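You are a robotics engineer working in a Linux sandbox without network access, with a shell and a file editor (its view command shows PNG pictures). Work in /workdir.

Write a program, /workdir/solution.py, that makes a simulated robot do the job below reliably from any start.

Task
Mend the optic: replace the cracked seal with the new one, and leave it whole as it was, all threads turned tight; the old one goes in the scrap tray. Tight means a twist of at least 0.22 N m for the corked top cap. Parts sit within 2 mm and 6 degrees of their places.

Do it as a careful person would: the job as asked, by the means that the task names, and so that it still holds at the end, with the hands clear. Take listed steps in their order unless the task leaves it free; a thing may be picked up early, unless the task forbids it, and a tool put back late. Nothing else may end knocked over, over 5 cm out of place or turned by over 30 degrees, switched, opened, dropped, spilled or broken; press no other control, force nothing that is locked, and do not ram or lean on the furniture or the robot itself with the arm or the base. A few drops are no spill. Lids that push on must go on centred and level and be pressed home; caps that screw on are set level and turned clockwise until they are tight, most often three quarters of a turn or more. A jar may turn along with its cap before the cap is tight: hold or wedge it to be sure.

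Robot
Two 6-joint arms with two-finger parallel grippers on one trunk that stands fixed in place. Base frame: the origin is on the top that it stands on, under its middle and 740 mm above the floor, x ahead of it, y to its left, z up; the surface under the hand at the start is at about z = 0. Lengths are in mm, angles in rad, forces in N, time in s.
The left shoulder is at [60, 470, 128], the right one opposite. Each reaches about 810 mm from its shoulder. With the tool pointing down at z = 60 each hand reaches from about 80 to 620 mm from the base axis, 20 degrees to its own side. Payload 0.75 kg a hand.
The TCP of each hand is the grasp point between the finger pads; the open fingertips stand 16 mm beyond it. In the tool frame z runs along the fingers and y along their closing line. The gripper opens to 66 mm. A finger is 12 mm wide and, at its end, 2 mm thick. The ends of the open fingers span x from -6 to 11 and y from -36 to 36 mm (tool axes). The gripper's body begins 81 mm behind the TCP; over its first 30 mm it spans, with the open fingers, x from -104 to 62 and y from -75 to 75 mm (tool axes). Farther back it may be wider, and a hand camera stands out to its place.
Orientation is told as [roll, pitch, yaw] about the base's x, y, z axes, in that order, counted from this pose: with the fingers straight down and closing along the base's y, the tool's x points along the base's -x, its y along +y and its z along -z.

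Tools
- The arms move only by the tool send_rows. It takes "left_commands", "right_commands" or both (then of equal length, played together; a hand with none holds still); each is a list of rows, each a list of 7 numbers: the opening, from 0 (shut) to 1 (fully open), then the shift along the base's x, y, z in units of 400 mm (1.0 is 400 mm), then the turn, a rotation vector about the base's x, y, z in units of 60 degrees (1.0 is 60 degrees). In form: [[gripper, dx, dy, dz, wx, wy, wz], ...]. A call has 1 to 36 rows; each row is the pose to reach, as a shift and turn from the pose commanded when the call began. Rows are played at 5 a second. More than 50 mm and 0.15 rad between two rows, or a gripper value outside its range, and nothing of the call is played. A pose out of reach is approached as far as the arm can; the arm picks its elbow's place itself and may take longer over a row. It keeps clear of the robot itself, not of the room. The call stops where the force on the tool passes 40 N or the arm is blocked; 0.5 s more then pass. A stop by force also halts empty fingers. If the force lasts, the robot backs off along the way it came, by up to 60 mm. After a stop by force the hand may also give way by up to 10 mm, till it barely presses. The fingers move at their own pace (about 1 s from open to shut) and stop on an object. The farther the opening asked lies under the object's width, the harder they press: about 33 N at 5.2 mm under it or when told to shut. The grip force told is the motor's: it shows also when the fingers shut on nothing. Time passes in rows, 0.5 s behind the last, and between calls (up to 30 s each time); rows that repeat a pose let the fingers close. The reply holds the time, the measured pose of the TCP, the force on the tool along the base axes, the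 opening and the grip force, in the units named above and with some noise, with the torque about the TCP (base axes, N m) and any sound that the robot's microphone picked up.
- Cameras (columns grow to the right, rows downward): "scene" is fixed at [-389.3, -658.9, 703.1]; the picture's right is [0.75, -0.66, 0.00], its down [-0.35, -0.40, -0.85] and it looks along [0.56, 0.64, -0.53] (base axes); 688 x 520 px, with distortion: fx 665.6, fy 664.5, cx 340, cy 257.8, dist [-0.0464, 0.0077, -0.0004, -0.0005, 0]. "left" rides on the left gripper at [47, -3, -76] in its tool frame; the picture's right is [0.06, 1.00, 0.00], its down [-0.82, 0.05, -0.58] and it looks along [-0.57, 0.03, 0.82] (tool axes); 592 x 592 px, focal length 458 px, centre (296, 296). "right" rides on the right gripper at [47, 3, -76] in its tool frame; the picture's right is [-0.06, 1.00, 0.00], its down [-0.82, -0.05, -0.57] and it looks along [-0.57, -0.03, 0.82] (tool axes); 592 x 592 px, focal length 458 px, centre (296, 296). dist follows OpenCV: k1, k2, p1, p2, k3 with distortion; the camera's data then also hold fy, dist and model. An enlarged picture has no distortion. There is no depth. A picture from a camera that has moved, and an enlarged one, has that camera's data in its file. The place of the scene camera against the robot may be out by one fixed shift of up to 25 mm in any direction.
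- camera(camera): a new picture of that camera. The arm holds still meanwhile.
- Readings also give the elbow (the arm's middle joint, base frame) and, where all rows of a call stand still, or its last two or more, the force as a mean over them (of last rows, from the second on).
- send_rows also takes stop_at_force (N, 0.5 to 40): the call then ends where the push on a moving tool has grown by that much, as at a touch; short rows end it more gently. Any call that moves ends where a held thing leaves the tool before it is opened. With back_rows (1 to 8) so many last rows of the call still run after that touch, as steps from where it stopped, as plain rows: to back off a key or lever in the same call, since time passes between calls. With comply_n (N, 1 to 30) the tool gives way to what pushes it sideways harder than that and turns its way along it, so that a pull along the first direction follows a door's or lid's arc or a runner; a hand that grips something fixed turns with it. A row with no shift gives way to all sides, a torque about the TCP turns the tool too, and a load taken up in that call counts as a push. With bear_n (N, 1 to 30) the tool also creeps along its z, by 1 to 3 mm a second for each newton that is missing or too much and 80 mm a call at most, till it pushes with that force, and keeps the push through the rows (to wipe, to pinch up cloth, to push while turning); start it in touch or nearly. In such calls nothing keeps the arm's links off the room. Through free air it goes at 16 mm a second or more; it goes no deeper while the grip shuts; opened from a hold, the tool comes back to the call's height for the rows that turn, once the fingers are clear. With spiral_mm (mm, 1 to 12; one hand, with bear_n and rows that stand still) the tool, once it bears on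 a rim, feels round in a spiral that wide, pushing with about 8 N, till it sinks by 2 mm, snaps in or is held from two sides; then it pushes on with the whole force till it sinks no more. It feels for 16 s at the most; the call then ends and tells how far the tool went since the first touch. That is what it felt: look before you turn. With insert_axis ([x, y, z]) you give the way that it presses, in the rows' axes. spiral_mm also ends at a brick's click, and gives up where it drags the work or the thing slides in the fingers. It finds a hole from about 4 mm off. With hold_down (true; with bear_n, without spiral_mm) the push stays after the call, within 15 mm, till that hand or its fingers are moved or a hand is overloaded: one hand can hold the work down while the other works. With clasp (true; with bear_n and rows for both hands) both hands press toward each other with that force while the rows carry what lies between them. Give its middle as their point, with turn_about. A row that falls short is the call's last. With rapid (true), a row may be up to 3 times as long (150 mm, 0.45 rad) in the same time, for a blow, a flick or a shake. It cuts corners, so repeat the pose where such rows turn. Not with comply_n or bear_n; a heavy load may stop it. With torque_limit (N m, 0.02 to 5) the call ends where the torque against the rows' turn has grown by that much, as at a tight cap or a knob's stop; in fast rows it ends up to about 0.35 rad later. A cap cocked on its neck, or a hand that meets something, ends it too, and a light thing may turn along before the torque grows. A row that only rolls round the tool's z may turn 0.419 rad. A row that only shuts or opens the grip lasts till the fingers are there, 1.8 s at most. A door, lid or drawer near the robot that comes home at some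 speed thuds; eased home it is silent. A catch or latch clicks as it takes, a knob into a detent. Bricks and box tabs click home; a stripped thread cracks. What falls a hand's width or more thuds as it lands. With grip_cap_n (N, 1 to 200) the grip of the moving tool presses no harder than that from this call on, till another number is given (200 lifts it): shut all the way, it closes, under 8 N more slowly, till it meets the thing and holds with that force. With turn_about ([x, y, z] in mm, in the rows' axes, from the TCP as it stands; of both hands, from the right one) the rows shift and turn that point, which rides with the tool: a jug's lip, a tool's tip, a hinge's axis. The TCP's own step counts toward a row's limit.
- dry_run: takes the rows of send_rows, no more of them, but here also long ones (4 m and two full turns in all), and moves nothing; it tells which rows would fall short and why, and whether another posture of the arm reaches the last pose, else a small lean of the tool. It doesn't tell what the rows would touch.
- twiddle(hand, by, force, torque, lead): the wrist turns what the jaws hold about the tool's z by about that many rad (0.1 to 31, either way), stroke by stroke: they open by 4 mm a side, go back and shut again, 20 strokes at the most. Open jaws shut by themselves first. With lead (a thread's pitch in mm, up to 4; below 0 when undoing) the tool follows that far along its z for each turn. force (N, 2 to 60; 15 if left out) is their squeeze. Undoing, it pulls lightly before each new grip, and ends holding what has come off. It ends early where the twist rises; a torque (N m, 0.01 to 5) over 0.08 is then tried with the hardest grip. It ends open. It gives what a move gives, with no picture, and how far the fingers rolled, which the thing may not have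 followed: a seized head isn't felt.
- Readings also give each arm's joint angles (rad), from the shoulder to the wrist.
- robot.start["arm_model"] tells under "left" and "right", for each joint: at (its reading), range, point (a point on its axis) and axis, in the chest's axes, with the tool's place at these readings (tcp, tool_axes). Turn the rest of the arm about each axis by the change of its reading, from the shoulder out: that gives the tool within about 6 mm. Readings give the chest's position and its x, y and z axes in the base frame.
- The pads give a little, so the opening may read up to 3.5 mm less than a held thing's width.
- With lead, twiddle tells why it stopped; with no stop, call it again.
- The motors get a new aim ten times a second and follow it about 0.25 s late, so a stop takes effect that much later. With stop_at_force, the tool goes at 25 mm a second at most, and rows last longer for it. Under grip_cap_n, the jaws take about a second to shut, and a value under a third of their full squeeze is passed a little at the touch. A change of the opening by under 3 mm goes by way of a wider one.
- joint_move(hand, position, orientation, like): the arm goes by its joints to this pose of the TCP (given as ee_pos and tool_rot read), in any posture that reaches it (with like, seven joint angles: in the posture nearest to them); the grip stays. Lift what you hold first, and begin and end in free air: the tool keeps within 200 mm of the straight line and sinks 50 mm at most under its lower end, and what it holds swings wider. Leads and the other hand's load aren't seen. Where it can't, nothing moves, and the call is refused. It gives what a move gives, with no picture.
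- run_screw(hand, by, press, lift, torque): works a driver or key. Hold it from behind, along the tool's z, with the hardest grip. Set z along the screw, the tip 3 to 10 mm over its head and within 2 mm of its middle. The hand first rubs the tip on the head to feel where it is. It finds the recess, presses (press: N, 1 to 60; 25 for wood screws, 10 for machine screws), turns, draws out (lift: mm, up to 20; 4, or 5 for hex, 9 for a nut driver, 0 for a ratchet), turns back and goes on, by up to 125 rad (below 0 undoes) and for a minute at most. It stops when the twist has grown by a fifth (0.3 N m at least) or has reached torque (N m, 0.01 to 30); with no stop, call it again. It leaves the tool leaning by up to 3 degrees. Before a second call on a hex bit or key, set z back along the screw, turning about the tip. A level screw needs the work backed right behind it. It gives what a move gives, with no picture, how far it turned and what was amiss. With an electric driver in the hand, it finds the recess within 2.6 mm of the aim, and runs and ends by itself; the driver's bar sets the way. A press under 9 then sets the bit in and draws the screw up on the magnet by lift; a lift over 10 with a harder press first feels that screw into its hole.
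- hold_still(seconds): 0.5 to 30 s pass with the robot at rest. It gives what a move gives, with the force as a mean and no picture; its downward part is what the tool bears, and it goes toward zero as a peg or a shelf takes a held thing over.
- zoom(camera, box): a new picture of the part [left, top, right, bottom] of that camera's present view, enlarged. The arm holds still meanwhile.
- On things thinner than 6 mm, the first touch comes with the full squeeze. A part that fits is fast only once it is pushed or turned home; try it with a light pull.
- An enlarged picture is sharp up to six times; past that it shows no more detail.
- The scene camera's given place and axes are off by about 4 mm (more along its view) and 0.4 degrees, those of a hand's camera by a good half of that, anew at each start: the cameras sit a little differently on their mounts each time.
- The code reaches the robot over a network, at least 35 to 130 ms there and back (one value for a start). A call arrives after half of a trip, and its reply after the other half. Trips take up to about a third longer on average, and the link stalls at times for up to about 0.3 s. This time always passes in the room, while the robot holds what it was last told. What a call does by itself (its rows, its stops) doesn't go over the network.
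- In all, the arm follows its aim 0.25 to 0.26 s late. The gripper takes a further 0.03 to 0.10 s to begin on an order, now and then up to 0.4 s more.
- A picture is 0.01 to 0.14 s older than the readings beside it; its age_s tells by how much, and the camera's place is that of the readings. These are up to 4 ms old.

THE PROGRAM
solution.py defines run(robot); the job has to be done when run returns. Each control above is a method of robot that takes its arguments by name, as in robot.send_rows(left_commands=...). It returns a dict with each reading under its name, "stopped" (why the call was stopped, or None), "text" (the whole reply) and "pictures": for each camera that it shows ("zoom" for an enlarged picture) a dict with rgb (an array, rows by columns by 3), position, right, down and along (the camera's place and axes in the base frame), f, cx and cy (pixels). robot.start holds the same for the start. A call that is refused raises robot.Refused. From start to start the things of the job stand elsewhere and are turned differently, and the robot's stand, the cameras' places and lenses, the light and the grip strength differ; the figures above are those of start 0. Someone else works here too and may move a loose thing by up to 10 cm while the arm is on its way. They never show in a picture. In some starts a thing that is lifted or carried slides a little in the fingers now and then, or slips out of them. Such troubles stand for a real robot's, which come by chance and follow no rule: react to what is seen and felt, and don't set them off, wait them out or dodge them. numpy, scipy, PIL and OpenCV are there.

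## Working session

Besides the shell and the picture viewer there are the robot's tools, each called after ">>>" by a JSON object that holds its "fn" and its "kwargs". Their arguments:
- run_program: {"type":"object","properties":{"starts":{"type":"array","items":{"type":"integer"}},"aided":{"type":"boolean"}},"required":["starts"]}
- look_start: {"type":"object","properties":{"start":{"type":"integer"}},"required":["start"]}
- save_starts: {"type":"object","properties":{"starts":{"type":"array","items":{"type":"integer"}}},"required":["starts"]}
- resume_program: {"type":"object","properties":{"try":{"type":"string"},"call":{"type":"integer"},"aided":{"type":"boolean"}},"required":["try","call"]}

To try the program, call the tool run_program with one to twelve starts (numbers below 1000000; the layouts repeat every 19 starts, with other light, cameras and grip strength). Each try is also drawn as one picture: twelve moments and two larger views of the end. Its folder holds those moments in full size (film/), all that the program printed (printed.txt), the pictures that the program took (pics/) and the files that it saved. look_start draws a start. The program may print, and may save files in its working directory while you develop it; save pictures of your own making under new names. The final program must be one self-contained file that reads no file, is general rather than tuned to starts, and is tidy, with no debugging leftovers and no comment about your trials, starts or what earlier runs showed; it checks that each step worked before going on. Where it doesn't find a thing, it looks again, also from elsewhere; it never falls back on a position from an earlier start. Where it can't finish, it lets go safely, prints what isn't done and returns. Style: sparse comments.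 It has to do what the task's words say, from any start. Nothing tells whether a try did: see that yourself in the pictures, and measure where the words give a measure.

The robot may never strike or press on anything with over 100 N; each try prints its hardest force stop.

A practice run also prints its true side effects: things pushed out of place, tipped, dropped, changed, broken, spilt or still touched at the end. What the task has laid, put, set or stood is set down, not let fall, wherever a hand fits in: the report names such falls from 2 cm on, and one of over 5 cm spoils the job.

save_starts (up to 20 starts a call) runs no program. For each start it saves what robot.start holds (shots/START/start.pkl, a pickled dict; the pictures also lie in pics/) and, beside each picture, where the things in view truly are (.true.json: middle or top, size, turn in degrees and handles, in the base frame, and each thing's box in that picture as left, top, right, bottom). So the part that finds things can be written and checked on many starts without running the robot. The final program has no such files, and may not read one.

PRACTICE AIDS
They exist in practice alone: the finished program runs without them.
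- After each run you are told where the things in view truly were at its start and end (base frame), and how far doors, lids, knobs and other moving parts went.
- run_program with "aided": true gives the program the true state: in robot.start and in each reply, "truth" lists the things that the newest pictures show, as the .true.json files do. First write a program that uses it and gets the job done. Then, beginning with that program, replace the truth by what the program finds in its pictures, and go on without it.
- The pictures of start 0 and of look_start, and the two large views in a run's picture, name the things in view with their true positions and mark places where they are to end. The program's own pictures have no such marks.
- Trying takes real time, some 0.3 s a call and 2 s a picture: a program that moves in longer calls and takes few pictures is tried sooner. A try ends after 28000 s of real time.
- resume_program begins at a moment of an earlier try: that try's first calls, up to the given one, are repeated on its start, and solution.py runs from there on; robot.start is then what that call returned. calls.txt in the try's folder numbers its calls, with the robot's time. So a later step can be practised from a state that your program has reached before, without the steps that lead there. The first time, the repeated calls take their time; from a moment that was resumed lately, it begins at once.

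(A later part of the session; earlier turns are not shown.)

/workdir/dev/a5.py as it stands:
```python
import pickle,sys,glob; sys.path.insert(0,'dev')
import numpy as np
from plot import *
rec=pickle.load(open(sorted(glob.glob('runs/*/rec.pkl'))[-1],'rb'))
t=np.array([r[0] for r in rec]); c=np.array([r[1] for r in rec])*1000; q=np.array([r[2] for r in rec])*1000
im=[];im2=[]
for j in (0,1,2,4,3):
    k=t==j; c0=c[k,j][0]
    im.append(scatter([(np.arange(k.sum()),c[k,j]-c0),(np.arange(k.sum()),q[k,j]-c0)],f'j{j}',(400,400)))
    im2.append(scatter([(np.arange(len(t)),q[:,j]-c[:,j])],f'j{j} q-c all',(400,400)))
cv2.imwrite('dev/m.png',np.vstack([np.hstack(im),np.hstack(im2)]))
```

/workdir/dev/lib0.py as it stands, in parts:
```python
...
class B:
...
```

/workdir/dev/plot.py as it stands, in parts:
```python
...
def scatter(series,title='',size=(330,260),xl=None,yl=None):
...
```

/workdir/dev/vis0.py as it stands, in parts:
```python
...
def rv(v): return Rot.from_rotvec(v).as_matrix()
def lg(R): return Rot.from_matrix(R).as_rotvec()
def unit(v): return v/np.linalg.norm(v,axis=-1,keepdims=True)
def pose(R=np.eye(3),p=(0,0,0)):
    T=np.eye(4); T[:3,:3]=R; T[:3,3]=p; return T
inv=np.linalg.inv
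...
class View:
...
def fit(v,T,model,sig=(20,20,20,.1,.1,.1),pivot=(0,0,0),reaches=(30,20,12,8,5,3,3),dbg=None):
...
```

```bash
cd /workdir; ls runs/*/rec.pkl; python3 dev/a5.py; cat dev/plot.py
```

```text
runs/006_start1/rec.pkl
runs/006_start12/rec.pkl
runs/009_start15/rec.pkl
import cv2,numpy as np
def scatter(series,title='',size=(330,260),xl=None,yl=None):
    W,H=size; im=np.full((H,W,3),255,np.uint8)
    X=np.concatenate([s[0] for s in series]); Y=np.concatenate([s[1] for s in series])
    x0,x1=xl or (X.min(),X.max()); y0,y1=yl or (Y.min(),Y.max())
    f=lambda x,y:(int(10+(x-x0)/(x1-x0+1e-9)*(W-20)),int(H-20-(y-y0)/(y1-y0+1e-9)*(H-45)))
    cv2.line(im,f(x0,0),f(x1,0),(200,200,200)); cv2.line(im,f(0,y0),f(0,y1),(200,200,200))
    cols=[(255,0,0),(0,160,0),(0,0,255),(0,0,0),(200,0,200),(0,180,220)]
    for k,s in enumerate(series):
        for x,y in zip(s[0],s[1]): cv2.circle(im,f(x,y),2,cols[k%6],-1)
    cv2.putText(im,f'{title} y[{y0:.3g},{y1:.3g}]',(3,14),0,.42,(0,0,0)); cv2.putText(im,f'x[{x0:.3g},{x1:.3g}]',(3,H-4),0,.42,(0,0,0))
    cv2.rectangle(im,(0,0),(W-1,H-1),(100,100,100))
    return im
```

View /workdir/dev/m.png

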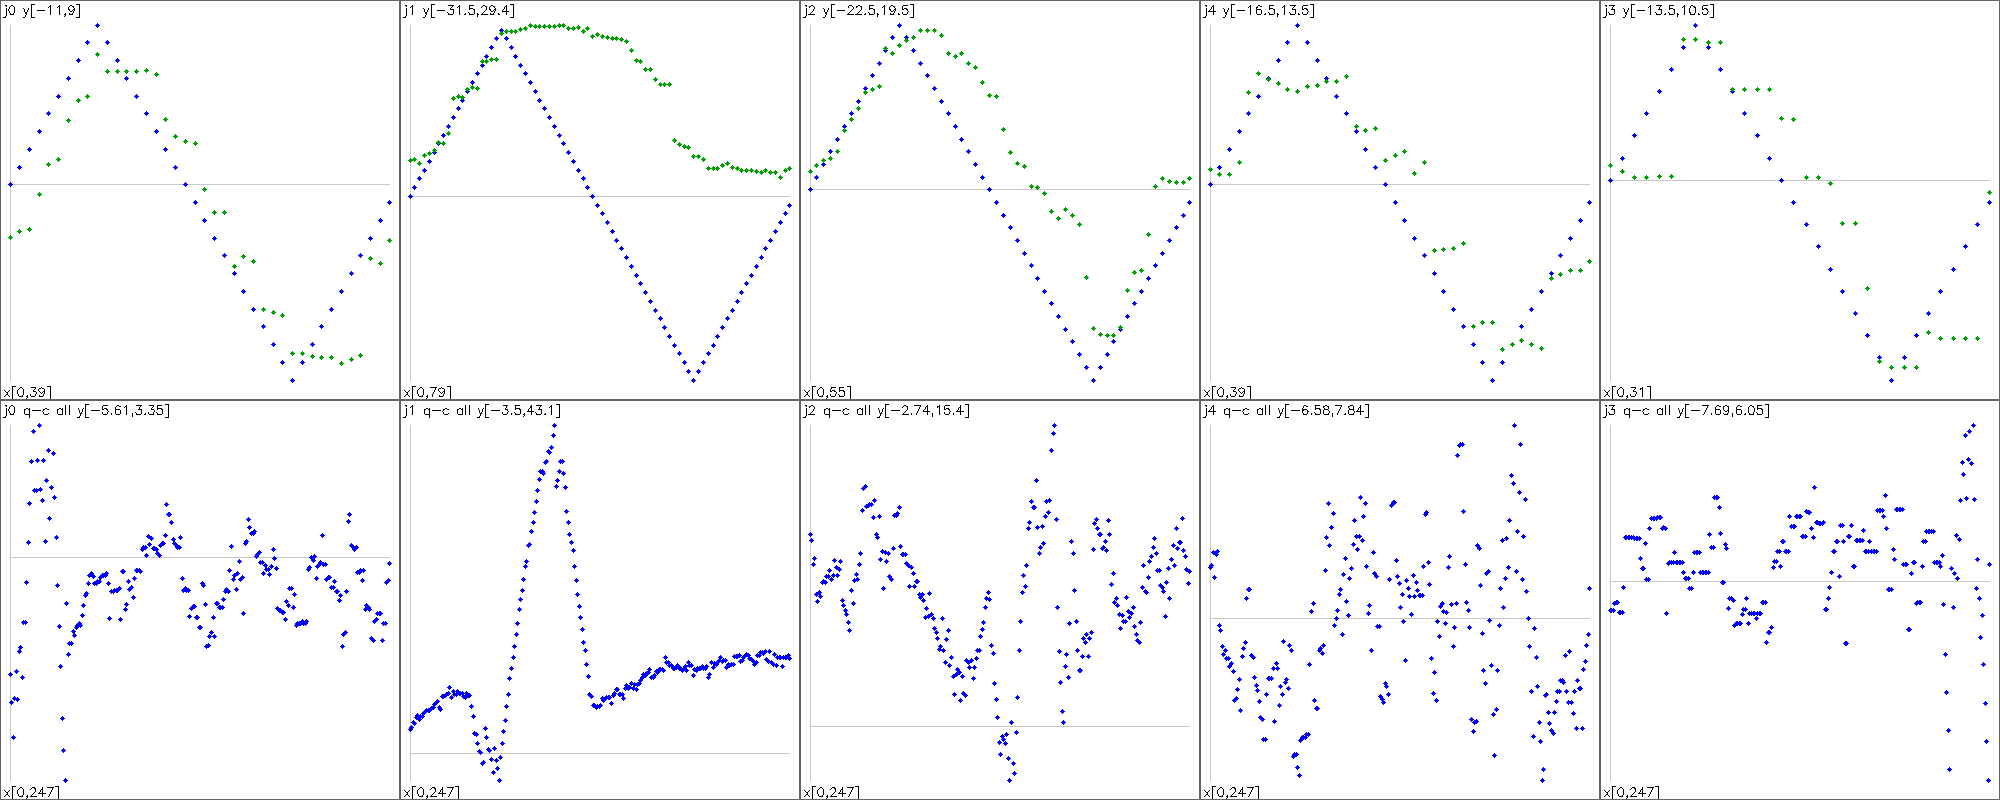

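```bash
cd /workdir; cat > dev/lib1.py <<'EOF'
import pickle
np.set_printoptions(precision=2, suppress=True, linewidth=170)
R0=np.diag([-1.,1,-1]); K=[0,1,3,4,5,6]
def rotm(rpy): return Rot.from_euler('xyz',rpy).as_matrix()@R0
def rpy(R): return Rot.from_matrix(R@R0).as_euler('xyz')
def down(p,yaw=0.): return pose(rotm([0,0,yaw]),p)
def diff(A,B): return np.r_[A[:3,3]-B[:3,3],lg(A[:3,:3]@B[:3,:3].T)]
def shifted(T,d):
    d=np.r_[d,np.zeros(6-len(d))]; return pose(rv(d[3:])@T[:3,:3],T[:3,3]+d[:3])
def wrap(a): return (a+np.pi)%(2*np.pi)-np.pi
LOG=[]
class Arm:
    def __init__(s,robot,name):
        s.robot=robot; s.name=name; m=robot.start['arm_model'][name]
        s.at=np.array(m['at'])[K]; s.pt=np.array(m['point'])[K]+[0,0,128]; s.ax=unit(np.array(m['axis'])[K])
        s.home=pose(Rot.from_matrix(np.array(m['tool_axes']).T).as_matrix(),np.array(m['tcp'])+[0,0,128])
        s.grip=1.; s.read(robot.start); s.cmd=s.fk(s.q+s.band(s.q).mean(0)*.6)[0]
    def fk(s,q):
        R=np.eye(3); t=np.zeros(3); A=[];P=[]
        for i in range(6):
            A.append(R@s.ax[i]); P.append(R@s.pt[i]+t)
            Ri=rv(s.ax[i]*(q[i]-s.at[i])); t=t+R@(s.pt[i]-Ri@s.pt[i]); R=R@Ri
        T=pose(R,t)@s.home
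        return T,np.vstack([np.cross(A,T[:3,3]-np.array(P)).T,np.array(A).T])
    def ik(s,T,q):
        q=np.array(q,float)
        for i in range(40):
            T1,J=s.fk(q); d=np.linalg.solve(J,diff(T,T1)); q[5]+=d[5]; d[5]=0; q+=d/max(1,np.abs(d).max()/.3)
            if np.abs(d).max()<1e-5 and i: break
        q[5]=wrap(q[5])
        return q
    def read(s,r):
        n=s.name; s.last=r
        s.T=pose(rotm(r[n+'_tool_rot']),r[n+'_ee_pos']); s.q=s.ik(s.T,np.array(r[n+'_joint angles'])[K])
        s.width=r[n+'_width']; s.force=np.array(r[n+'_wrist_force']); s.moment=np.array(r[n+'_moment']); return r
    def band(s,q):
        r=np.hypot(*(s.fk(q)[0][:2,3]-s.pt[0,:2]))
        return np.array([[-3.5,2-r/12,-15,-3,-4.5,-3.5],[3.5,2,3,3,4.5,3.5]])/1000
    def play(s,poses,**kw):
        for k in range(0,len(poses),36):
            ds=np.array([diff(T,s.cmd) for T in poses[k:k+36]])
            rows=[[float(x) for x in (s.grip,*d[:3]/400,*d[3:]/(np.pi/3))] for d in ds]
            r=s.read(s.robot.send_rows(**{s.name+'_commands':rows},**kw))
            s.cmd=shifted(s.cmd,ds[-1])
            if r['stopped'] or 'bear_n' in kw: s.cmd=s.fk(s.q+s.band(s.q).mean(0))[0]
            if r['stopped']: break
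        return r
    def send(s,ds,**kw): return s.play([shifted(s.cmd,d) for d in ds],**kw)
    def lead(s): return wrap(s.ik(s.cmd,s.q)-s.q)
    def follow(s,path,free=True,**kw):
        q0=q=s.q; e=s.lead(); poses=[]
        for q1 in path:
            dq=q1-q; q=q1; lo,hi=s.band(q)
            way=np.sign(dq); want=(lo+hi)/2+way*(hi-lo)/2*np.clip(.5+np.abs(q-q0)/.03,0,1)
            e+=way*np.maximum(0,(want-e)*way)*np.clip((np.abs(q-q0)-.001)/.001,0,1)*np.clip(np.abs(dq)/.0005,0,1)
            e=np.clip(e,lo-.006,hi+.006)
            poses.append(s.fk(q+e)[0])
        r=s.play(poses,**kw)
        if free and not r['stopped']:
            e=s.lead(); slid=(np.abs(s.q-q0)>.03)&(np.abs(dq)>.002)&(dq*(s.q-q0)>0)
            e[slid]+=.5*(np.where(dq>0,hi,lo)-e)[slid]
            s.cmd=s.fk(s.q+e)[0]
        return r
    def move(s,goal,step=25,**kw):
        q1=s.ik(goal,s.q); turn=q1[5]-s.q[5]; q1[5]=s.q[5]
        d=diff(s.fk(q1)[0],s.T); n=int(np.ceil(max(1,np.linalg.norm(d[:3])/step,(np.linalg.norm(d[3:])+abs(turn))/.11)))
        path=[]; q=s.q
        for k in range(1,n+1):
            q=s.ik(shifted(s.T,d*k/n),q); path.append(q+np.eye(6)[5]*turn*k/n)
        return s.follow(path,**kw)
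    def goto(s,goal,tol=1.,tries=6,ztol=None,**kw):
        es=[]; ztol=ztol or max(tol,1.5)
        r=s.move(goal,**kw)
        for i in range(tries+1):
            d=diff(goal,s.T); es.append((np.hypot(*d[:2]),d[2]))
            if r['stopped'] or i==tries: break
            dq=s.ik(goal,s.q)-s.q
            if abs(d[2])>ztol or es[-1][0]>max(tol,4) or np.linalg.norm(d[3:])>.02*max(1,tol): r=s.move(goal,**kw)
            elif es[-1][0]>tol:
                dq=np.zeros(6); dq[3:5]=np.linalg.solve(s.fk(s.q)[1][:2,3:5],d[:2]); r=s.follow([s.q+dq],**kw)
            else: break
        print('goto',s.name,goal[:3,3],' '.join('%.1f/%.1f'%e for e in es),r['stopped'] or '')
        return r
    def roll(s,angle,dz=0.,step=.14,**kw):
        z=s.cmd[:3,2]; n=int(np.ceil(abs(angle)/step))
        return s.send([np.r_[z*dz,z*angle]*k/n for k in range(1,n+1)],**kw)
    def jaws(s,g,**kw):
        s.grip=g; return s.send([np.zeros(6)]*2,**kw)
    def look(s,tag=None,box=None):
        if box is None: r=s.robot.camera(camera=s.name); pic=r['pictures'][s.name]
        else: r=s.robot.zoom(camera=s.name,box=box); pic=r['pictures']['zoom']
        LOG.append(dict(tag=tag,arm=s.name,T=s.T,q=s.q,width=s.width,pic=pic,truth=r.get('truth'),force=s.force))
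        return View(pic)
def save(robot): pickle.dump((robot.start['arm_model'],LOG),open('log.pkl','wb'))
EOF
cat > dev/x1.py <<'EOF'
def tr(r,names=('corked top cap','sight tube','cracked seal','seal')):
    return ' '.join('%s%s y%d t%d'%(t['name'][:3],np.array(t['centre']),t['yaw'],t['tilt']) for t in r.get('truth',[]) if t['name'] in names)
def say(a,r,tag='',names=('corked top cap',)):
    extra={k:v for k,v in r.items() if not k.startswith(('left_','right_','chest','truth','time','pictures','text','left j','right j')) and v}
    print(tag,a.T[:3,3],np.round(np.degrees(rpy(a.T[:3,:3])),1),'w',a.width,r[a.name+'_finger_force'],'F',a.force,a.moment,extra or '',tr(r,names))
def calib(a,O,model,corr):
    v=a.look(); Hc=inv(a.T)@v.T
    T,sc,sd,_=fit(v,inv(shifted(a.T,corr)@Hc)@O,model,pivot=(0,0,100),reaches=(40,30,20,12,8,5,3,3))
    d=diff(O@inv(T)@inv(Hc),a.T); print('calib',a.name,'%.2f'%sc,d[:3],np.degrees(d[3:])); return d
def side(a,p,yaw,pitch):
    R=rv([0,0,yaw])@rv([0,-pitch,0])@R0
    a.cmd=pose(R,p)
    return a.read(a.robot.joint_move(hand=a.name,position=[float(x) for x in p],orientation=[float(x) for x in rpy(R)]))
EOF
cat > dev/e6.py <<'EOF'
def run(robot):
    a=Arm(robot,'right'); b=Arm(robot,'left')
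    o=np.array([140,10,0]); O=pose(np.eye(3),o)
    a.goto(down([200,-300,330]),4); a.goto(down(o+[-30,0,220]),3)
    c=calib(a,O,whole,np.zeros(6))
    b.goto(down([200,300,330]),4); side(b,o+[0,210,120],-np.pi/2,.8); b.look('side')
    a.goto(shifted(down(o+[0,0,185]),-c),1.5); c=calib(a,O,whole,c)
    for i in range(14):
        a.goto(shifted(down(o+[0,0,138+i*.7],-np.pi/2),-c),.8,step=10)
        r=a.jaws(0,grip_cap_n=25)
        r=a.roll(-np.pi,-.7); say(a,r,'roll')
        if i>3:
            z=a.T[2,3]
            r=a.move(shifted(a.T,[0,0,5.]),step=2,free=False); say(a,r,'pull')
            b.look('tw',[220,200,380,400])
            if a.T[2,3]>z+3.5: break
        r=a.jaws(1)
    r=a.move(shifted(a.T,[0,0,12.]),step=4,free=False); say(a,r,'pull'); b.look('tw',[220,200,380,400]); a.look('capup')
    save(robot)
EOF
cat dev/vis0.py dev/lib1.py dev/x1.py dev/e6.py > solution.py
```

```text
(no output)
```

>>> {"fn": "run_program", "kwargs": {"starts": [15], "aided": true}}

```text
start 15: the program ran to its end; ended at 230 s after 127 calls; force stops 0; side effects: leak cap is still touched; picture: runs/013_start15/film.png
truly, at the start (base frame, mm): seal middle [175.0, 134.0, 6.0], turned -33.0 degrees; sight tube middle [140.0, 10.0, 99.0], turned -90.0 degrees; corked top cap middle [140.0, 10.0, 140.0], turned -90.0 degrees; cracked seal middle [140.0, 10.0, 76.0], turned -90.0 degrees; scrap tray top [120.0, 260.0, 4.0], turned -86.0 degrees; scrap tray middle [120.0, 260.0, 14.0], turned -86.0 degrees
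truly, at the end (base frame, mm): seal middle [175.0, 134.0, 6.0], turned -33.0 degrees; sight tube middle [139.0, 10.0, 99.0], turned -86.0 degrees; corked top cap middle [142.0, 10.0, 158.0], turned -21.0 degrees; cracked seal middle [140.0, 10.0, 76.0], turned -90.0 degrees; scrap tray top [120.0, 260.0, 4.0], turned -86.0 degrees; scrap tray middle [120.0, 260.0, 14.0], turned -86.0 degrees; leaflet middle [425.0, -113.0, 133.0], turned -109.0 degrees
.6] [-0.1 -1.2 86.7] w 40.8 22.3 F [-1.2 20.3  0. ] [ 0.01  0.29 -0.06]  cor[140.  10. 142.] y-94 t0
goto right [145.33   6.76 136.95] 1.3/-4.1 1.4/-2.2 0.7/1.2 
roll [142.1  12.5 135.5] [-0.4 -1.6 87. ] w 41.1 22.3 F [ 1.2 26.   4.6] [-0.3   0.38 -0.07]  cor[140.  10. 143.] y87 t0
pull [142.   12.5 135.5] [-0.4 -1.7 87.3] w 41.1 22.1 F [-0.8  4.6 -8.7] [-0.03  0.02 -0.05]  cor[140.  10. 143.] y87 t0
goto right [145.33   6.76 137.65] 3.1/1.1 0.5/1.0 
roll [142.1  12.3 136.1] [ 0.  -0.3 86.4] w 40.9 21.8 F [-2.2  5.1  1.6] [ 0.25 -0.03 -0.08]  cor[140.  10. 144.] y-94 t0
pull [142.1  12.3 136.1] [-0.  -0.2 86.6] w 40.9 22.3 F [-3.7 -3.4 -9.7] [ 0.06 -0.16 -0.07]  cor[140.  10. 144.] y-94 t0
goto right [145.33   6.76 138.35] 3.0/6.0 1.1/1.7 2.0/1.8 1.6/3.4 1.6/4.6 0.3/4.1 1.0/3.0 
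roll [142.7  10.6 137.9] [-0.2 -0.7 87.1] w 40.9 22.4 F [-0.3 11.8 -0.2] [-0.07 -0.02  0.01]  cor[141.   9. 146.] y86 t2
pull [143.1  10.8 140.9] [-0.2 -0.7 87.3] w 40.9 22.8 F [-1.1  0.  -5.4] [ 0.22  0.03 -0.02]  cor[141.   9. 149.] y86 t2
goto right [145.33   6.76 139.05] 3.7/-2.3 0.7/3.0 1.6/2.1 1.6/2.2 1.3/2.6 1.3/2.5 0.5/2.3 
roll [142.   15.9 137.7] [-0.  -2.6 86.7] w 40.7 21.7 F [ 2.8 25.   0.2] [ 0.46 -0.09 -0.03]  cor[140.   9. 145.] y-165 t3
pull [142.1  16.2 138.1] [-0.1 -2.6 87. ] w 40.7 21.6 F [ 0.9  5.3 -0.2] [ 0.14  0.04 -0.04]  cor[140.   9. 145.] y-165 t3
goto right [145.33   6.76 139.75] 2.4/1.1 0.3/1.3 0.1/5.9 0.7/5.9 0.3/5.7 0.1/4.8 0.1/4.3 
roll [142.7  11.2 139.8] [-0.2 -0.9 87. ] w 40.5 22.5 F [-1.3 11.1 -3.6] [ 0.29 -0.06 -0.04]  cor[141.   9. 148.] y14 t1
pull [142.8  11.2 140.9] [-0.1 -0.9 87.4] w 40.5 22.7 F [-2.2  1.2 -6. ] [ 0.25 -0.11 -0.03]  cor[141.   9. 149.] y15 t1
goto right [145.33   6.76 140.45] 3.4/-5.3 1.6/-1.9 1.3/1.4 1.8/2.0 1.1/-1.0 0.6/-1.7 0.7/-0.6 
roll [142.3  11.1 140.6] [-0.4 -1.1 87.2] w 41.8 22.8 F [ 1.5 17.8  4. ] [-0.17  0.01 -0.04]  cor[140.   9. 144.] y158 t2
pull [143.   11.1 143.1] [-0.4 -1.2 87.4] w 41.8 22.3 F [-1.7 -3.7 -5. ] [ 0.22 -0.04 -0.05]  cor[141.   9. 147.] y158 t2
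goto right [145.33   6.76 141.15] 2.5/1.5 1.9/4.6 1.5/6.3 0.5/4.1 0.1/3.7 1.1/3.4 0.6/5.5 
roll [142.3  12.  137.2] [-0.4 -1.  87. ] w 40.7 22.2 F [ 0.7 15.7 -0.8] [ 0.28 -0.1   0.02]  cor[140.   9. 145.] y-21 t1
pull [143.   12.3 140.8] [-0.4 -1.1 87.2] w 40.7 22.5 F [-2.2 -1.1 -5.8] [ 0.19 -0.03 -0.03]  cor[141.  10. 148.] y-21 t1
pull [144.3  12.4 150.5] [-0.5 -1.4 87.2] w 40.7 22.6 F [-0.7  0.6 -5.6] [ 0.25  0.01 -0.02]  cor[142.  10. 158.] y-21 t2
```

```bash
cd /workdir; cut -c1-200 runs/013_start15/printed.txt
```

```text
goto right [ 200. -300.  330.] 1.6/0.0 
goto right [110.  10. 220.] 4.4/3.5 2.8/2.1 
calib right 0.85 [-4.48  2.58  4.51] [0.52 1.46 2.82]
goto left [200. 300. 330.] 1.6/-0.9 
goto right [144.48   7.42 180.49] 2.5/1.4 0.8/2.7 0.6/2.3 0.9/1.8 1.0/0.1 
calib right 0.78 [-5.33  3.24  3.85] [0.42 0.69 2.79]
goto right [145.33   6.76 134.15] 2.8/0.7 2.3/2.6 1.3/5.7 0.4/6.0 0.5/5.8 1.6/3.4 0.2/3.1 
roll [142.   12.3 130.8] [-0.1 -1.3 87.1] w 40.4 22.5 F [  1.   17.5 -10.7] [ 0.26  0.03 -0.04]  cor[140.  10. 141.] y90 t0
goto right [145.33   6.76 134.85] 2.3/1.6 0.5/6.3 0.4/7.1 0.8/5.4 0.3/4.9 1.6/4.6 0.3/2.7 
roll [141.9  11.7 133.1] [-0.3 -1.  87.2] w 40.9 22.6 F [ 1.3 16.9 -3.9] [ 0.07  0.1  -0.09]  cor[140.  10. 141.] y-92 t0
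goto right [145.33   6.76 135.55] 2.5/-6.5 1.7/4.6 0.7/6.4 0.5/6.0 0.5/2.5 0.8/0.9 
roll [142.2  12.1 135.7] [-0.5 -1.1 86.6] w 41.2 23.2 F [ 1.  11.9 -3.6] [ 0.23  0.48 -0.05]  cor[140.  10. 142.] y87 t0
goto right [145.33   6.76 136.25] 1.2/-7.4 0.9/2.4 1.1/2.8 0.9/1.3 0.4/1.0 
roll [142.2  12.9 135.6] [-0.1 -1.2 86.7] w 40.8 22.3 F [-1.2 20.3  0. ] [ 0.01  0.29 -0.06]  cor[140.  10. 142.] y-94 t0
goto right [145.33   6.76 136.95] 1.3/-4.1 1.4/-2.2 0.7/1.2 
roll [142.1  12.5 135.5] [-0.4 -1.6 87. ] w 41.1 22.3 F [ 1.2 26.   4.6] [-0.3   0.38 -0.07]  cor[140.  10. 143.] y87 t0
pull [142.   12.5 135.5] [-0.4 -1.7 87.3] w 41.1 22.1 F [-0.8  4.6 -8.7] [-0.03  0.02 -0.05]  cor[140.  10. 143.] y87 t0
goto right [145.33   6.76 137.65] 3.1/1.1 0.5/1.0 
roll [142.1  12.3 136.1] [ 0.  -0.3 86.4] w 40.9 21.8 F [-2.2  5.1  1.6] [ 0.25 -0.03 -0.08]  cor[140.  10. 144.] y-94 t0
pull [142.1  12.3 136.1] [-0.  -0.2 86.6] w 40.9 22.3 F [-3.7 -3.4 -9.7] [ 0.06 -0.16 -0.07]  cor[140.  10. 144.] y-94 t0
goto right [145.33   6.76 138.35] 3.0/6.0 1.1/1.7 2.0/1.8 1.6/3.4 1.6/4.6 0.3/4.1 1.0/3.0 
roll [142.7  10.6 137.9] [-0.2 -0.7 87.1] w 40.9 22.4 F [-0.3 11.8 -0.2] [-0.07 -0.02  0.01]  cor[141.   9. 146.] y86 t2
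pull [143.1  10.8 140.9] [-0.2 -0.7 87.3] w 40.9 22.8 F [-1.1  0.  -5.4] [ 0.22  0.03 -0.02]  cor[141.   9. 149.] y86 t2
goto right [145.33   6.76 139.05] 3.7/-2.3 0.7/3.0 1.6/2.1 1.6/2.2 1.3/2.6 1.3/2.5 0.5/2.3 
roll [142.   15.9 137.7] [-0.  -2.6 86.7] w 40.7 21.7 F [ 2.8 25.   0.2] [ 0.46 -0.09 -0.03]  cor[140.   9. 145.] y-165 t3
pull [142.1  16.2 138.1] [-0.1 -2.6 87. ] w 40.7 21.6 F [ 0.9  5.3 -0.2] [ 0.14  0.04 -0.04]  cor[140.   9. 145.] y-165 t3
goto right [145.33   6.76 139.75] 2.4/1.1 0.3/1.3 0.1/5.9 0.7/5.9 0.3/5.7 0.1/4.8 0.1/4.3 
roll [142.7  11.2 139.8] [-0.2 -0.9 87. ] w 40.5 22.5 F [-1.3 11.1 -3.6] [ 0.29 -0.06 -0.04]  cor[141.   9. 148.] y14 t1
pull [142.8  11.2 140.9] [-0.1 -0.9 87.4] w 40.5 22.7 F [-2.2  1.2 -6. ] [ 0.25 -0.11 -0.03]  cor[141.   9. 149.] y15 t1
goto right [145.33   6.76 140.45] 3.4/-5.3 1.6/-1.9 1.3/1.4 1.8/2.0 1.1/-1.0 0.6/-1.7 0.7/-0.6 
roll [142.3  11.1 140.6] [-0.4 -1.1 87.2] w 41.8 22.8 F [ 1.5 17.8  4. ] [-0.17  0.01 -0.04]  cor[140.   9. 144.] y158 t2
pull [143.   11.1 143.1] [-0.4 -1.2 87.4] w 41.8 22.3 F [-1.7 -3.7 -5. ] [ 0.22 -0.04 -0.05]  cor[141.   9. 147.] y158 t2
goto right [145.33   6.76 141.15] 2.5/1.5 1.9/4.6 1.5/6.3 0.5/4.1 0.1/3.7 1.1/3.4 0.6/5.5 
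roll [142.3  12.  137.2] [-0.4 -1.  87. ] w 40.7 22.2 F [ 0.7 15.7 -0.8] [ 0.28 -0.1   0.02]  cor[140.   9. 145.] y-21 t1
pull [143.   12.3 140.8] [-0.4 -1.1 87.2] w 40.7 22.5 F [-2.2 -1.1 -5.8] [ 0.19 -0.03 -0.03]  cor[141.  10. 148.] y-21 t1
pull [144.3  12.4 150.5] [-0.5 -1.4 87.2] w 40.7 22.6 F [-0.7  0.6 -5.6] [ 0.25  0.01 -0.02]  cor[142.  10. 158.] y-21 t2
```

```bash
cd /workdir
cat > dev/e8.py <<'EOF'
def run(robot):
    rec=[]; rng=np.random.default_rng(1)
    A=[Arm(robot,'right'),Arm(robot,'left')]
    A[0].goto(down([250,-250,300]),4); A[1].goto(down([250,250,300]),4)
    for a,p,yaw in ((A[0],[60,-130,150],-1.2),(A[1],[-10,130,200],0.)):
        pass
    a,b=A
    b.read(robot.joint_move(hand='left',position=[230,260,120],orientation=[0,0,0])); b.c=b.ik(down([230,260,120]),b.q)
    a.read(robot.joint_move(hand='right',position=[140,20,215],orientation=[0,0,-1.2])); a.c=a.ik(down([140,20,215],-1.2),a.q)
    for x in A: x.q0=x.q.copy()
    def step(cs,tag):
        kw={}
        for x,c in zip(A,cs):
            C=x.fk(x.c)[0]; ds=[diff(x.fk(ci)[0],C) for ci in c]
            kw[x.name+'_commands']=[[float(v) for v in (1,*d[:3]/400,*d[3:]/(np.pi/3))] for d in ds]
        r=robot.send_rows(**kw)
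        for x,c in zip(A,cs):
            q=x.q.copy(); c0=x.c; x.read(r); x.c=c[-1]
            rec.append(dict(arm=x.name,tag=tag,c0=c0,c=np.array(c),q0=q,q=x.q.copy(),F=x.force,M=x.moment,J=x.fk(x.q)[1],mean=r.get(x.name+'_mean force'),band=x.band(x.q)))
    step([[x.q+x.band(x.q).mean(0)]*3 for x in A],'relax')
    for k in range(60):
        js=[[1,3],[2,0],[4,5]][k%3] if k<45 else [1,4]
        cs=[]
        for x in A:
            lo,hi=x.band(x.q); c=x.q+(lo+hi)/2
            for j in js:
                d=rng.uniform(1,22)/1000*(-np.sign(x.q[j]-x.q0[j]) if abs(x.q[j]-x.q0[j])>.008 else rng.choice([-1,1]))
                c[j]=x.q[j]+d+(hi[j] if d>0 else lo[j])
            cs.append([c])
        step(cs,js)
        step([[x.q+x.band(x.q).mean(0)]*2 for x in A],'relax')
    pickle.dump(rec,open('rec.pkl','wb'))
EOF
cat dev/vis0.py dev/lib1.py dev/x1.py dev/e8.py > solution.py
```

```text
(no output)
```

>>> {"fn": "run_program", "kwargs": {"starts": [15,34]}}

```text
start 15: the program ran to its end; ended at 117 s after 125 calls; force stops 0; side effects: none; picture: runs/014_start15/film.png
truly, at the start (base frame, mm): seal middle [175.0, 134.0, 6.0], turned -33.0 degrees; sight tube middle [140.0, 10.0, 99.0], turned -90.0 degrees; corked top cap middle [140.0, 10.0, 140.0], turned -90.0 degrees; cracked seal middle [140.0, 10.0, 76.0], turned -90.0 degrees; scrap tray top [120.0, 260.0, 4.0], turned -86.0 degrees; scrap tray middle [120.0, 260.0, 14.0], turned -86.0 degrees
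truly, at the end (base frame, mm): seal middle [175.0, 134.0, 6.0], turned -33.0 degrees; sight tube middle [140.0, 10.0, 99.0], turned -90.0 degrees; corked top cap middle [140.0, 10.0, 140.0], turned -90.0 degrees; cracked seal middle [140.0, 10.0, 76.0], turned -90.0 degrees; scrap tray top [120.0, 260.0, 4.0], turned -86.0 degrees; scrap tray middle [120.0, 260.0, 14.0], turned -86.0 degrees; leaflet middle [425.0, -113.0, 133.0], turned -109.0 degrees
goto right [ 250. -250.  300.] 2.0/0.2 
goto left [250. 250. 300.] 0.9/-1.6

start 34: the program ran to its end; ended at 116 s after 125 calls; force stops 0; side effects: none; picture: runs/014_start34/film.png
truly, at the start (base frame, mm): seal middle [175.0, 134.0, 6.0], turned -33.0 degrees; sight tube middle [140.0, 10.0, 99.0], turned -90.0 degrees; corked top cap middle [140.0, 10.0, 140.0], turned -90.0 degrees; cracked seal middle [140.0, 10.0, 76.0], turned -90.0 degrees; scrap tray top [120.0, 260.0, 4.0], turned -86.0 degrees; scrap tray middle [120.0, 260.0, 14.0], turned -86.0 degrees; leaflet middle [425.0, -113.0, 133.0], turned -109.0 degrees
truly, at the end (base frame, mm): seal middle [175.0, 134.0, 6.0], turned -33.0 degrees; sight tube middle [140.0, 10.0, 99.0], turned -90.0 degrees; corked top cap middle [140.0, 10.0, 140.0], turned -90.0 degrees; cracked seal middle [140.0, 10.0, 76.0], turned -90.0 degrees; scrap tray top [120.0, 260.0, 4.0], turned -86.0 degrees; scrap tray middle [120.0, 260.0, 14.0], turned -86.0 degrees; leaflet middle [425.0, -113.0, 133.0], turned -109.0 degrees
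goto right [ 250. -250.  300.] 0.7/-0.2 
goto left [250. 250. 300.] 1.2/-0.7
```

```bash
cd /workdir; cat > dev/a6.py <<'EOF'
import pickle,sys,glob; sys.path.insert(0,'dev')
import numpy as np
from plot import *
R=[pickle.load(open(f,'rb')) for f in sorted(glob.glob('runs/*/rec.pkl'))[-2:]]
rows=[[],[],[]]
for j in range(6):
    s1=[];s2=[];s3=[]
    for rec in R:
      for arm in ('right','left'):
        m=[r for r in rec if r['arm']==arm and r['tag']!='relax' and j in r['tag']]
        d=np.array([r['c'][-1][j]-r['q0'][j] for r in m]); edge=np.array([r['band'][int(x>r['band'][:,j].mean()),j] for r,x in zip(m,d)])
        got=np.array([r['q'][j]-r['q0'][j] for r in m])
        s1.append(((d-edge)*1000,(got-(d-edge))*1000))
        m=[r for r in rec if r['arm']==arm]
        s2.append((np.array([r['c'][-1][j]-r['q'][j] for r in m])*1000,np.array([(r['J'].T@np.r_[r['F']/1000,r['M']])[j] for r in m])))
        m=[r for r in m[1:] if r['tag']=='relax' or j not in r['tag']]
        s3.append((np.arange(len(m)),np.array([r['q'][j]-r['q0'][j] for r in m])*1000))
    rows[0].append(scatter(s1,f'J{j+1} err vs want')); rows[1].append(scatter(s2,f'J{j+1} tau vs lead')); rows[2].append(scatter(s3,f'J{j+1} idle move'))
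cv2.imwrite('dev/m.png',np.vstack([np.hstack(r) for r in rows]))
EOF
python3 dev/a6.py
```

```text
(no output)
```

View /workdir/dev/m.png

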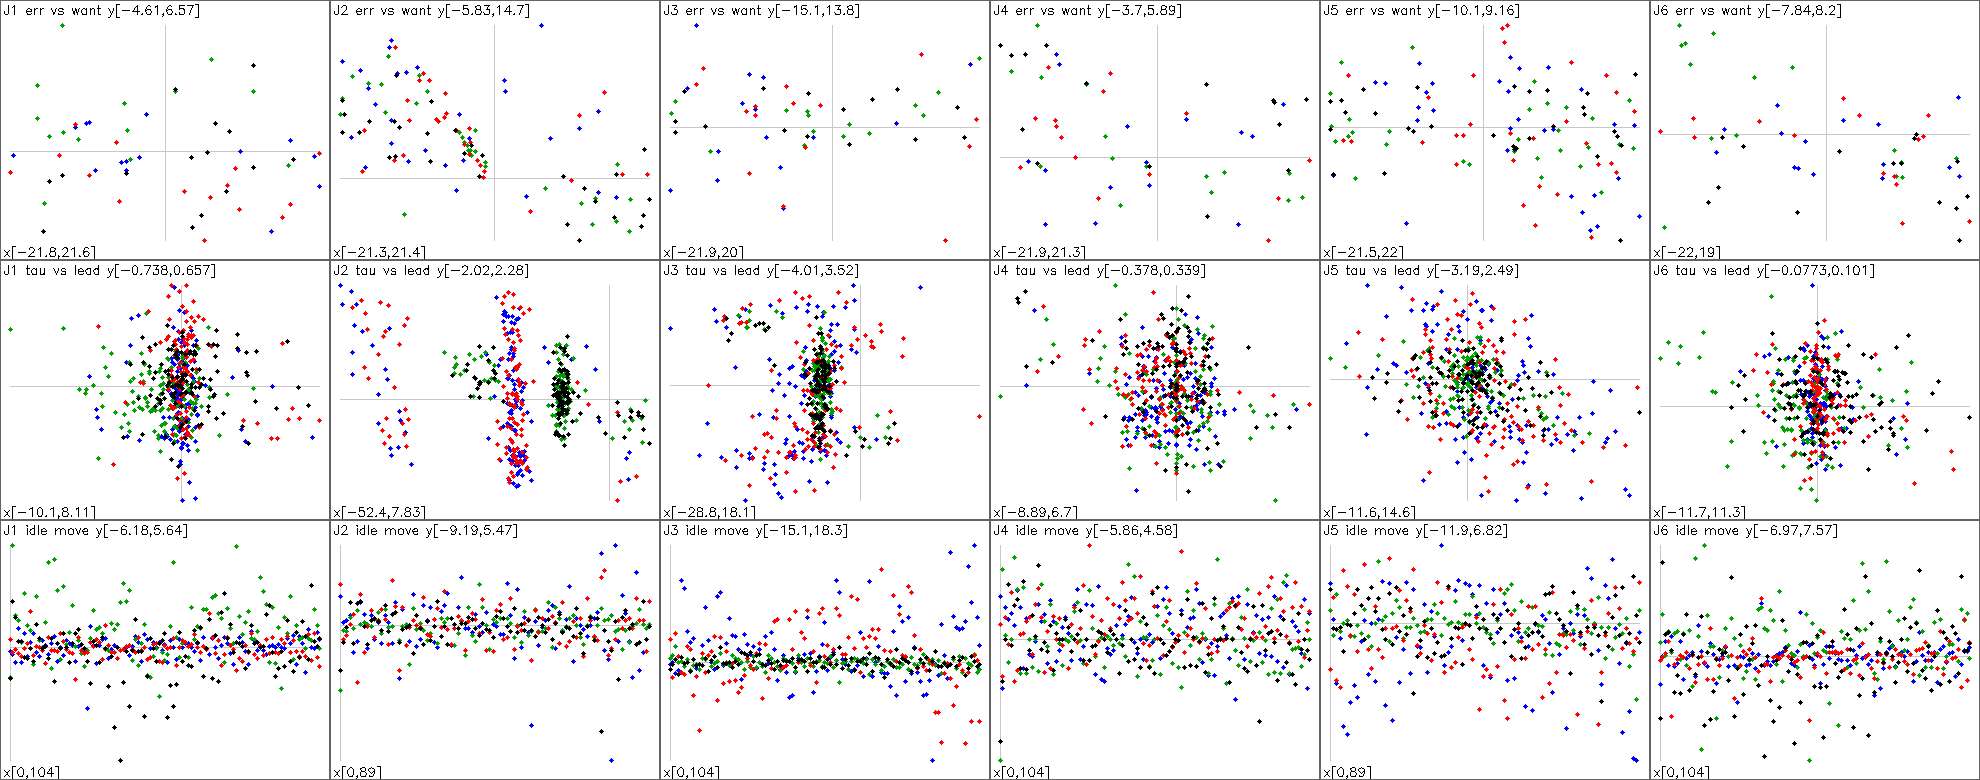

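```bash
cd /workdir; python3 - <<'EOF'
import pickle,numpy as np
np.set_printoptions(precision=1, suppress=True, linewidth=190)
rec=pickle.load(open('runs/014_start15/rec.pkl','rb'))
for arm in ('right','left'):
  m=[r for r in rec if r['arm']==arm]
  for r in m[:26]:
    print(str(r['tag']).ljust(7),'lead0',(r['c'][-1]-r['q0'])*1000,'moved',(r['q']-r['q0'])*1000,'mm',r['J'][:3]@(r['q']-r['q0']))
  print()
EOF
```

```text
relax   lead0 [  0.  -18.6  -6.    0.    0.    0. ] moved [ 0.1  0.7 -2.6  0.9  2.4  0.2] mm [-0.2 -0.   0.4]
[1, 3]  lead0 [ 0.  13.7 -6.   7.   0.   0. ] moved [-0.2 16.6 -0.3  5.7  3.4 -1.9] mm [-0.9  0.7 -8.1]
relax   lead0 [  0.  -18.7  -6.    0.    0.    0. ] moved [-0.4  2.   0.1  2.1  0.3  0. ] mm [-0.2  0.1 -1. ]
[2, 0]  lead0 [-16.  -18.7 -33.4   0.    0.    0. ] moved [-11.3   0.2  -4.6  -2.4  -5.2   1.1] mm [6.3 0.7 1.2]
relax   lead0 [  0.  -18.7  -6.    0.    0.    0. ] moved [-0.8  0.3 -1.6  1.5 -1.3 -0.6] mm [0.2 0.5 0.3]
[4, 5]  lead0 [  0.  -18.8  -6.    0.  -12.4  10.9] moved [ 1.1  0.7 -1.3  1.  -4.8  4.1] mm [-0.5  1.3  0. ]
relax   lead0 [  0.  -18.8  -6.    0.    0.    0. ] moved [-0.8 -1.9 12.7  1.2 -8.9  1.4] mm [ 0.1 -0.3 -2.8]
[1, 3]  lead0 [  0.  -44.9  -6.   -9.5   0.    0. ] moved [ 0.7 -6.4 11.4 -7.9 -9.6 -0.7] mm [ 1.1 -0.5 -0.2]
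relax   lead0 [  0.  -18.8  -6.    0.    0.    0. ] moved [-0.5 -1.1  4.9  0.7 -6.9 -0.4] mm [ 0.2  0.5 -0.9]
[2, 0]  lead0 [ 25.1 -18.8 -26.2   0.    0.    0. ] moved [19.7  1.6 -4.1  2.4 -5.4  1. ] mm [-10.    3.4   0.4]
relax   lead0 [  0.  -18.9  -6.    0.    0.    0. ] moved [ 0.3  0.7  3.2  1.5 -6.5 -1.5] mm [-0.3  0.9 -1.3]
[4, 5]  lead0 [  0.  -18.9  -6.    0.   16.9  10.3] moved [ 0.7 -1.6  3.8 -1.4  6.2  7.6] mm [-0.4 -1.9 -0.3]
relax   lead0 [  0.  -18.8  -6.    0.    0.    0. ] moved [-0.2  0.7 -0.8  1.  -1.6 -0.1] mm [ 0.   0.5 -0.1]
[1, 3]  lead0 [  0.  -43.1  -6.  -17.1   0.    0. ] moved [-0.5  0.4 -0.3 -9.5  0.2  0.1] mm [ 2.1 -0.3 -0.1]
relax   lead0 [  0.  -18.9  -6.    0.    0.    0. ] moved [ 0.4 -1.   2.7 -0.7 -4.4  0.3] mm [-0.   0.4 -0.3]
[2, 0]  lead0 [-14.1 -18.9 -27.1   0.    0.    0. ] moved [-9.1  0.2 -8.8 -0.8  0.  -1.3] mm [4.9 0.6 2.5]
relax   lead0 [  0.  -18.9  -6.    0.    0.    0. ] moved [ 0.1 -1.2  8.5 -0.1 -5.   2.1] mm [-0.1 -0.4 -1.9]
[4, 5]  lead0 [  0.  -18.9  -6.    0.   23.4 -17. ] moved [ -0.4   0.6   3.5   1.7  14.3 -13. ] mm [-0.7 -3.3 -1.3]
relax   lead0 [  0.  -18.8  -6.    0.    0.    0. ] moved [0.2 0.2 0.  0.9 0.3 0.4] mm [-0.3 -0.  -0.1]
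[1, 3]  lead0 [  0.  -51.2  -6.   14.7   0.    0. ] moved [  0.6 -10.2  -1.1  12.8   3.7  -0.4] mm [-3.  -0.8  5.4]
relax   lead0 [  0.  -18.7  -6.    0.    0.    0. ] moved [-0.8 -1.3 10.3  1.2 -7.1 -0.7] mm [ 0.1 -0.3 -2.4]
[2, 0]  lead0 [ 21.  -18.7 -30.3   0.    0.    0. ] moved [ 18.1   1.5 -18.5  -1.2   3.4   0.9] mm [-8.4  3.5  4.7]
relax   lead0 [  0.  -18.8  -6.    0.    0.    0. ] moved [-0.  -3.6 10.8  1.9 -8.4  0.2] mm [-0.4 -0.2 -1.4]
[4, 5]  lead0 [  0.  -18.8  -6.    0.    9.5  -6.2] moved [-0.4  1.1 -0.4  0.8  5.7 -3.2] mm [-0.1 -1.  -0.4]
relax   lead0 [  0.  -18.7  -6.    0.    0.    0. ] moved [ 0.4  0.1  2.9 -1.1 -1.3 -1.8] mm [-0.  -0.2 -0.9]
[1, 3]  lead0 [  0.  -46.2  -6.   -4.1   0.    0. ] moved [ 0.2 -5.5  6.9 -2.4 -5.2 -0.2] mm [ 0.3 -0.5  0.7]

relax   lead0 [ 0.  -9.3 -6.   0.   0.   0. ] moved [ 1.9  0.7  2.5 -1.3 -1.7  2.4] mm [-0.5  0.2 -0.9]
[1, 3]  lead0 [  0.  -41.4  -6.  -12.9   0.    0. ] moved [ -1.6 -13.3   0.7  -6.7   1.1   1. ] mm [1.1 1.3 3.4]
relax   lead0 [ 0.  -9.2 -6.   0.   0.   0. ] moved [ 5.6 -4.5  1.1 -5.9 -1.1  2.9] mm [-0.4 -0.2  0.9]
[2, 0]  lead0 [15.8 -9.2  4.6  0.   0.   0. ] moved [15.4 -0.4  0.3  3.4  2.5  0.1] mm [-4.1 -2.5  0. ]
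relax   lead0 [ 0.  -9.2 -6.   0.   0.   0. ] moved [ 1.8 -0.4  2.6  0.2 -0.7  1.7] mm [-0.8  0.2 -0.6]
[4, 5]  lead0 [  0.   -9.2  -6.    0.   15.  -13. ] moved [ 1.5  0.5 -0.  -1.1 10.3 -5.1] mm [-1.4  1.5 -0.1]
relax   lead0 [ 0.  -9.1 -6.   0.   0.   0. ] moved [ 0.3 -0.2  0.2  0.   0.   0.3] mm [-0.1  0.  -0. ]
[1, 3]  lead0 [ 0.  18.8 -6.   9.9  0.   0. ] moved [ 3.  12.7 -0.7  6.   0.2  1.6] mm [-1.5 -1.2 -3.2]
relax   lead0 [ 0.  -9.1 -6.   0.   0.   0. ] moved [ 1.2  1.   0.5  4.  -1.1  1.7] mm [-0.8 -0.7 -0.4]
[2, 0]  lead0 [-19.7  -9.1 -36.2   0.    0.    0. ] moved [-15.5   0.1 -17.7   2.4  -1.1  -0.2] mm [ 6.5 -2.2  4.9]
relax   lead0 [ 0.  -9.3 -6.   0.   0.   0. ] moved [ 1.   0.2 -1.2 -1.7 -0.2  1.6] mm [ 0.3 -0.3  0.3]
[4, 5]  lead0 [  0.   -9.4  -6.    0.  -25.9 -15.3] moved [ -1.    0.1  -0.4   2.5 -18.3 -11.9] mm [ 2.2 -3.1  0.1]
relax   lead0 [ 0.  -9.5 -6.   0.   0.   0. ] moved [ 2.8 -0.1 -0.3 -1.7 -0.9 -0.6] mm [-0.2 -0.5  0.1]
[1, 3]  lead0 [  0.   15.9  -6.  -23.3   0.    0. ] moved [  0.4  12.   -1.1 -16.4   1.2   1.8] mm [ 2.3  1.8 -3. ]
relax   lead0 [ 0.  -9.5 -6.   0.   0.   0. ] moved [ 0.   0.4  0.7 -0.  -1.1 -2. ] mm [-0.   0.  -0.3]
[2, 0]  lead0 [-18.   -9.5   5.3   0.    0.    0. ] moved [-7.9  0.9  2.7 -1.4 -2.   6.7] mm [ 1.6  1.9 -1. ]
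relax   lead0 [ 0.  -9.5 -6.   0.   0.   0. ] moved [ 1.4 -0.6  0.6  0.   0.   1.4] mm [-0.4 -0.1 -0. ]
[4, 5]  lead0 [  0.   -9.5  -6.    0.   11.  -22.1] moved [  4.7   1.1  -1.4  -1.6   8.1 -11.8] mm [-1.5  0.3  0.1]
relax   lead0 [ 0.  -9.5 -6.   0.   0.   0. ] moved [-1.1 -0.2 -0.5  2.7  5.4 -6.3] mm [-0.7  0.6  0.2]
[1, 3]  lead0 [  0.  -24.9  -6.   21.2   0.    0. ] moved [ 4.9 -0.6 -0.2 16.3  0.2  7.6] mm [-3.4 -2.7  0.2]
relax   lead0 [ 0.  -9.4 -6.   0.   0.   0. ] moved [ 3.1 -0.1  0.1  0.9  0.6  2.8] mm [-0.9 -0.5  0. ]
[2, 0]  lead0 [-21.3  -9.4   8.    0.    0.    0. ] moved [-14.4   0.9   4.2  -0.4  -1.5   0.7] mm [ 2.5  3.3 -1.4]
relax   lead0 [ 0.  -9.4 -6.   0.   0.   0. ] moved [-0.6 -1.1  1.5  1.7  0.9  0.7] mm [-0.5  0.4 -0.1]
[4, 5]  lead0 [  0.   -9.3  -6.    0.   23.6 -22.9] moved [  3.4  -0.1  -0.3  -1.7  17.6 -11.2] mm [-2.6  2.3  0.2]
relax   lead0 [ 0.  -9.2 -6.   0.   0.   0. ] moved [ 0.2  0.   0.   0.8  2.  -4.2] mm [-0.4  0.2  0. ]
[1, 3]  lead0 [  0.  -34.9  -6.  -19.1   0.    0. ] moved [  0.8  -2.8  -0.4 -12.6   1.4  -1.4] mm [1.6 1.4 0.9]
```

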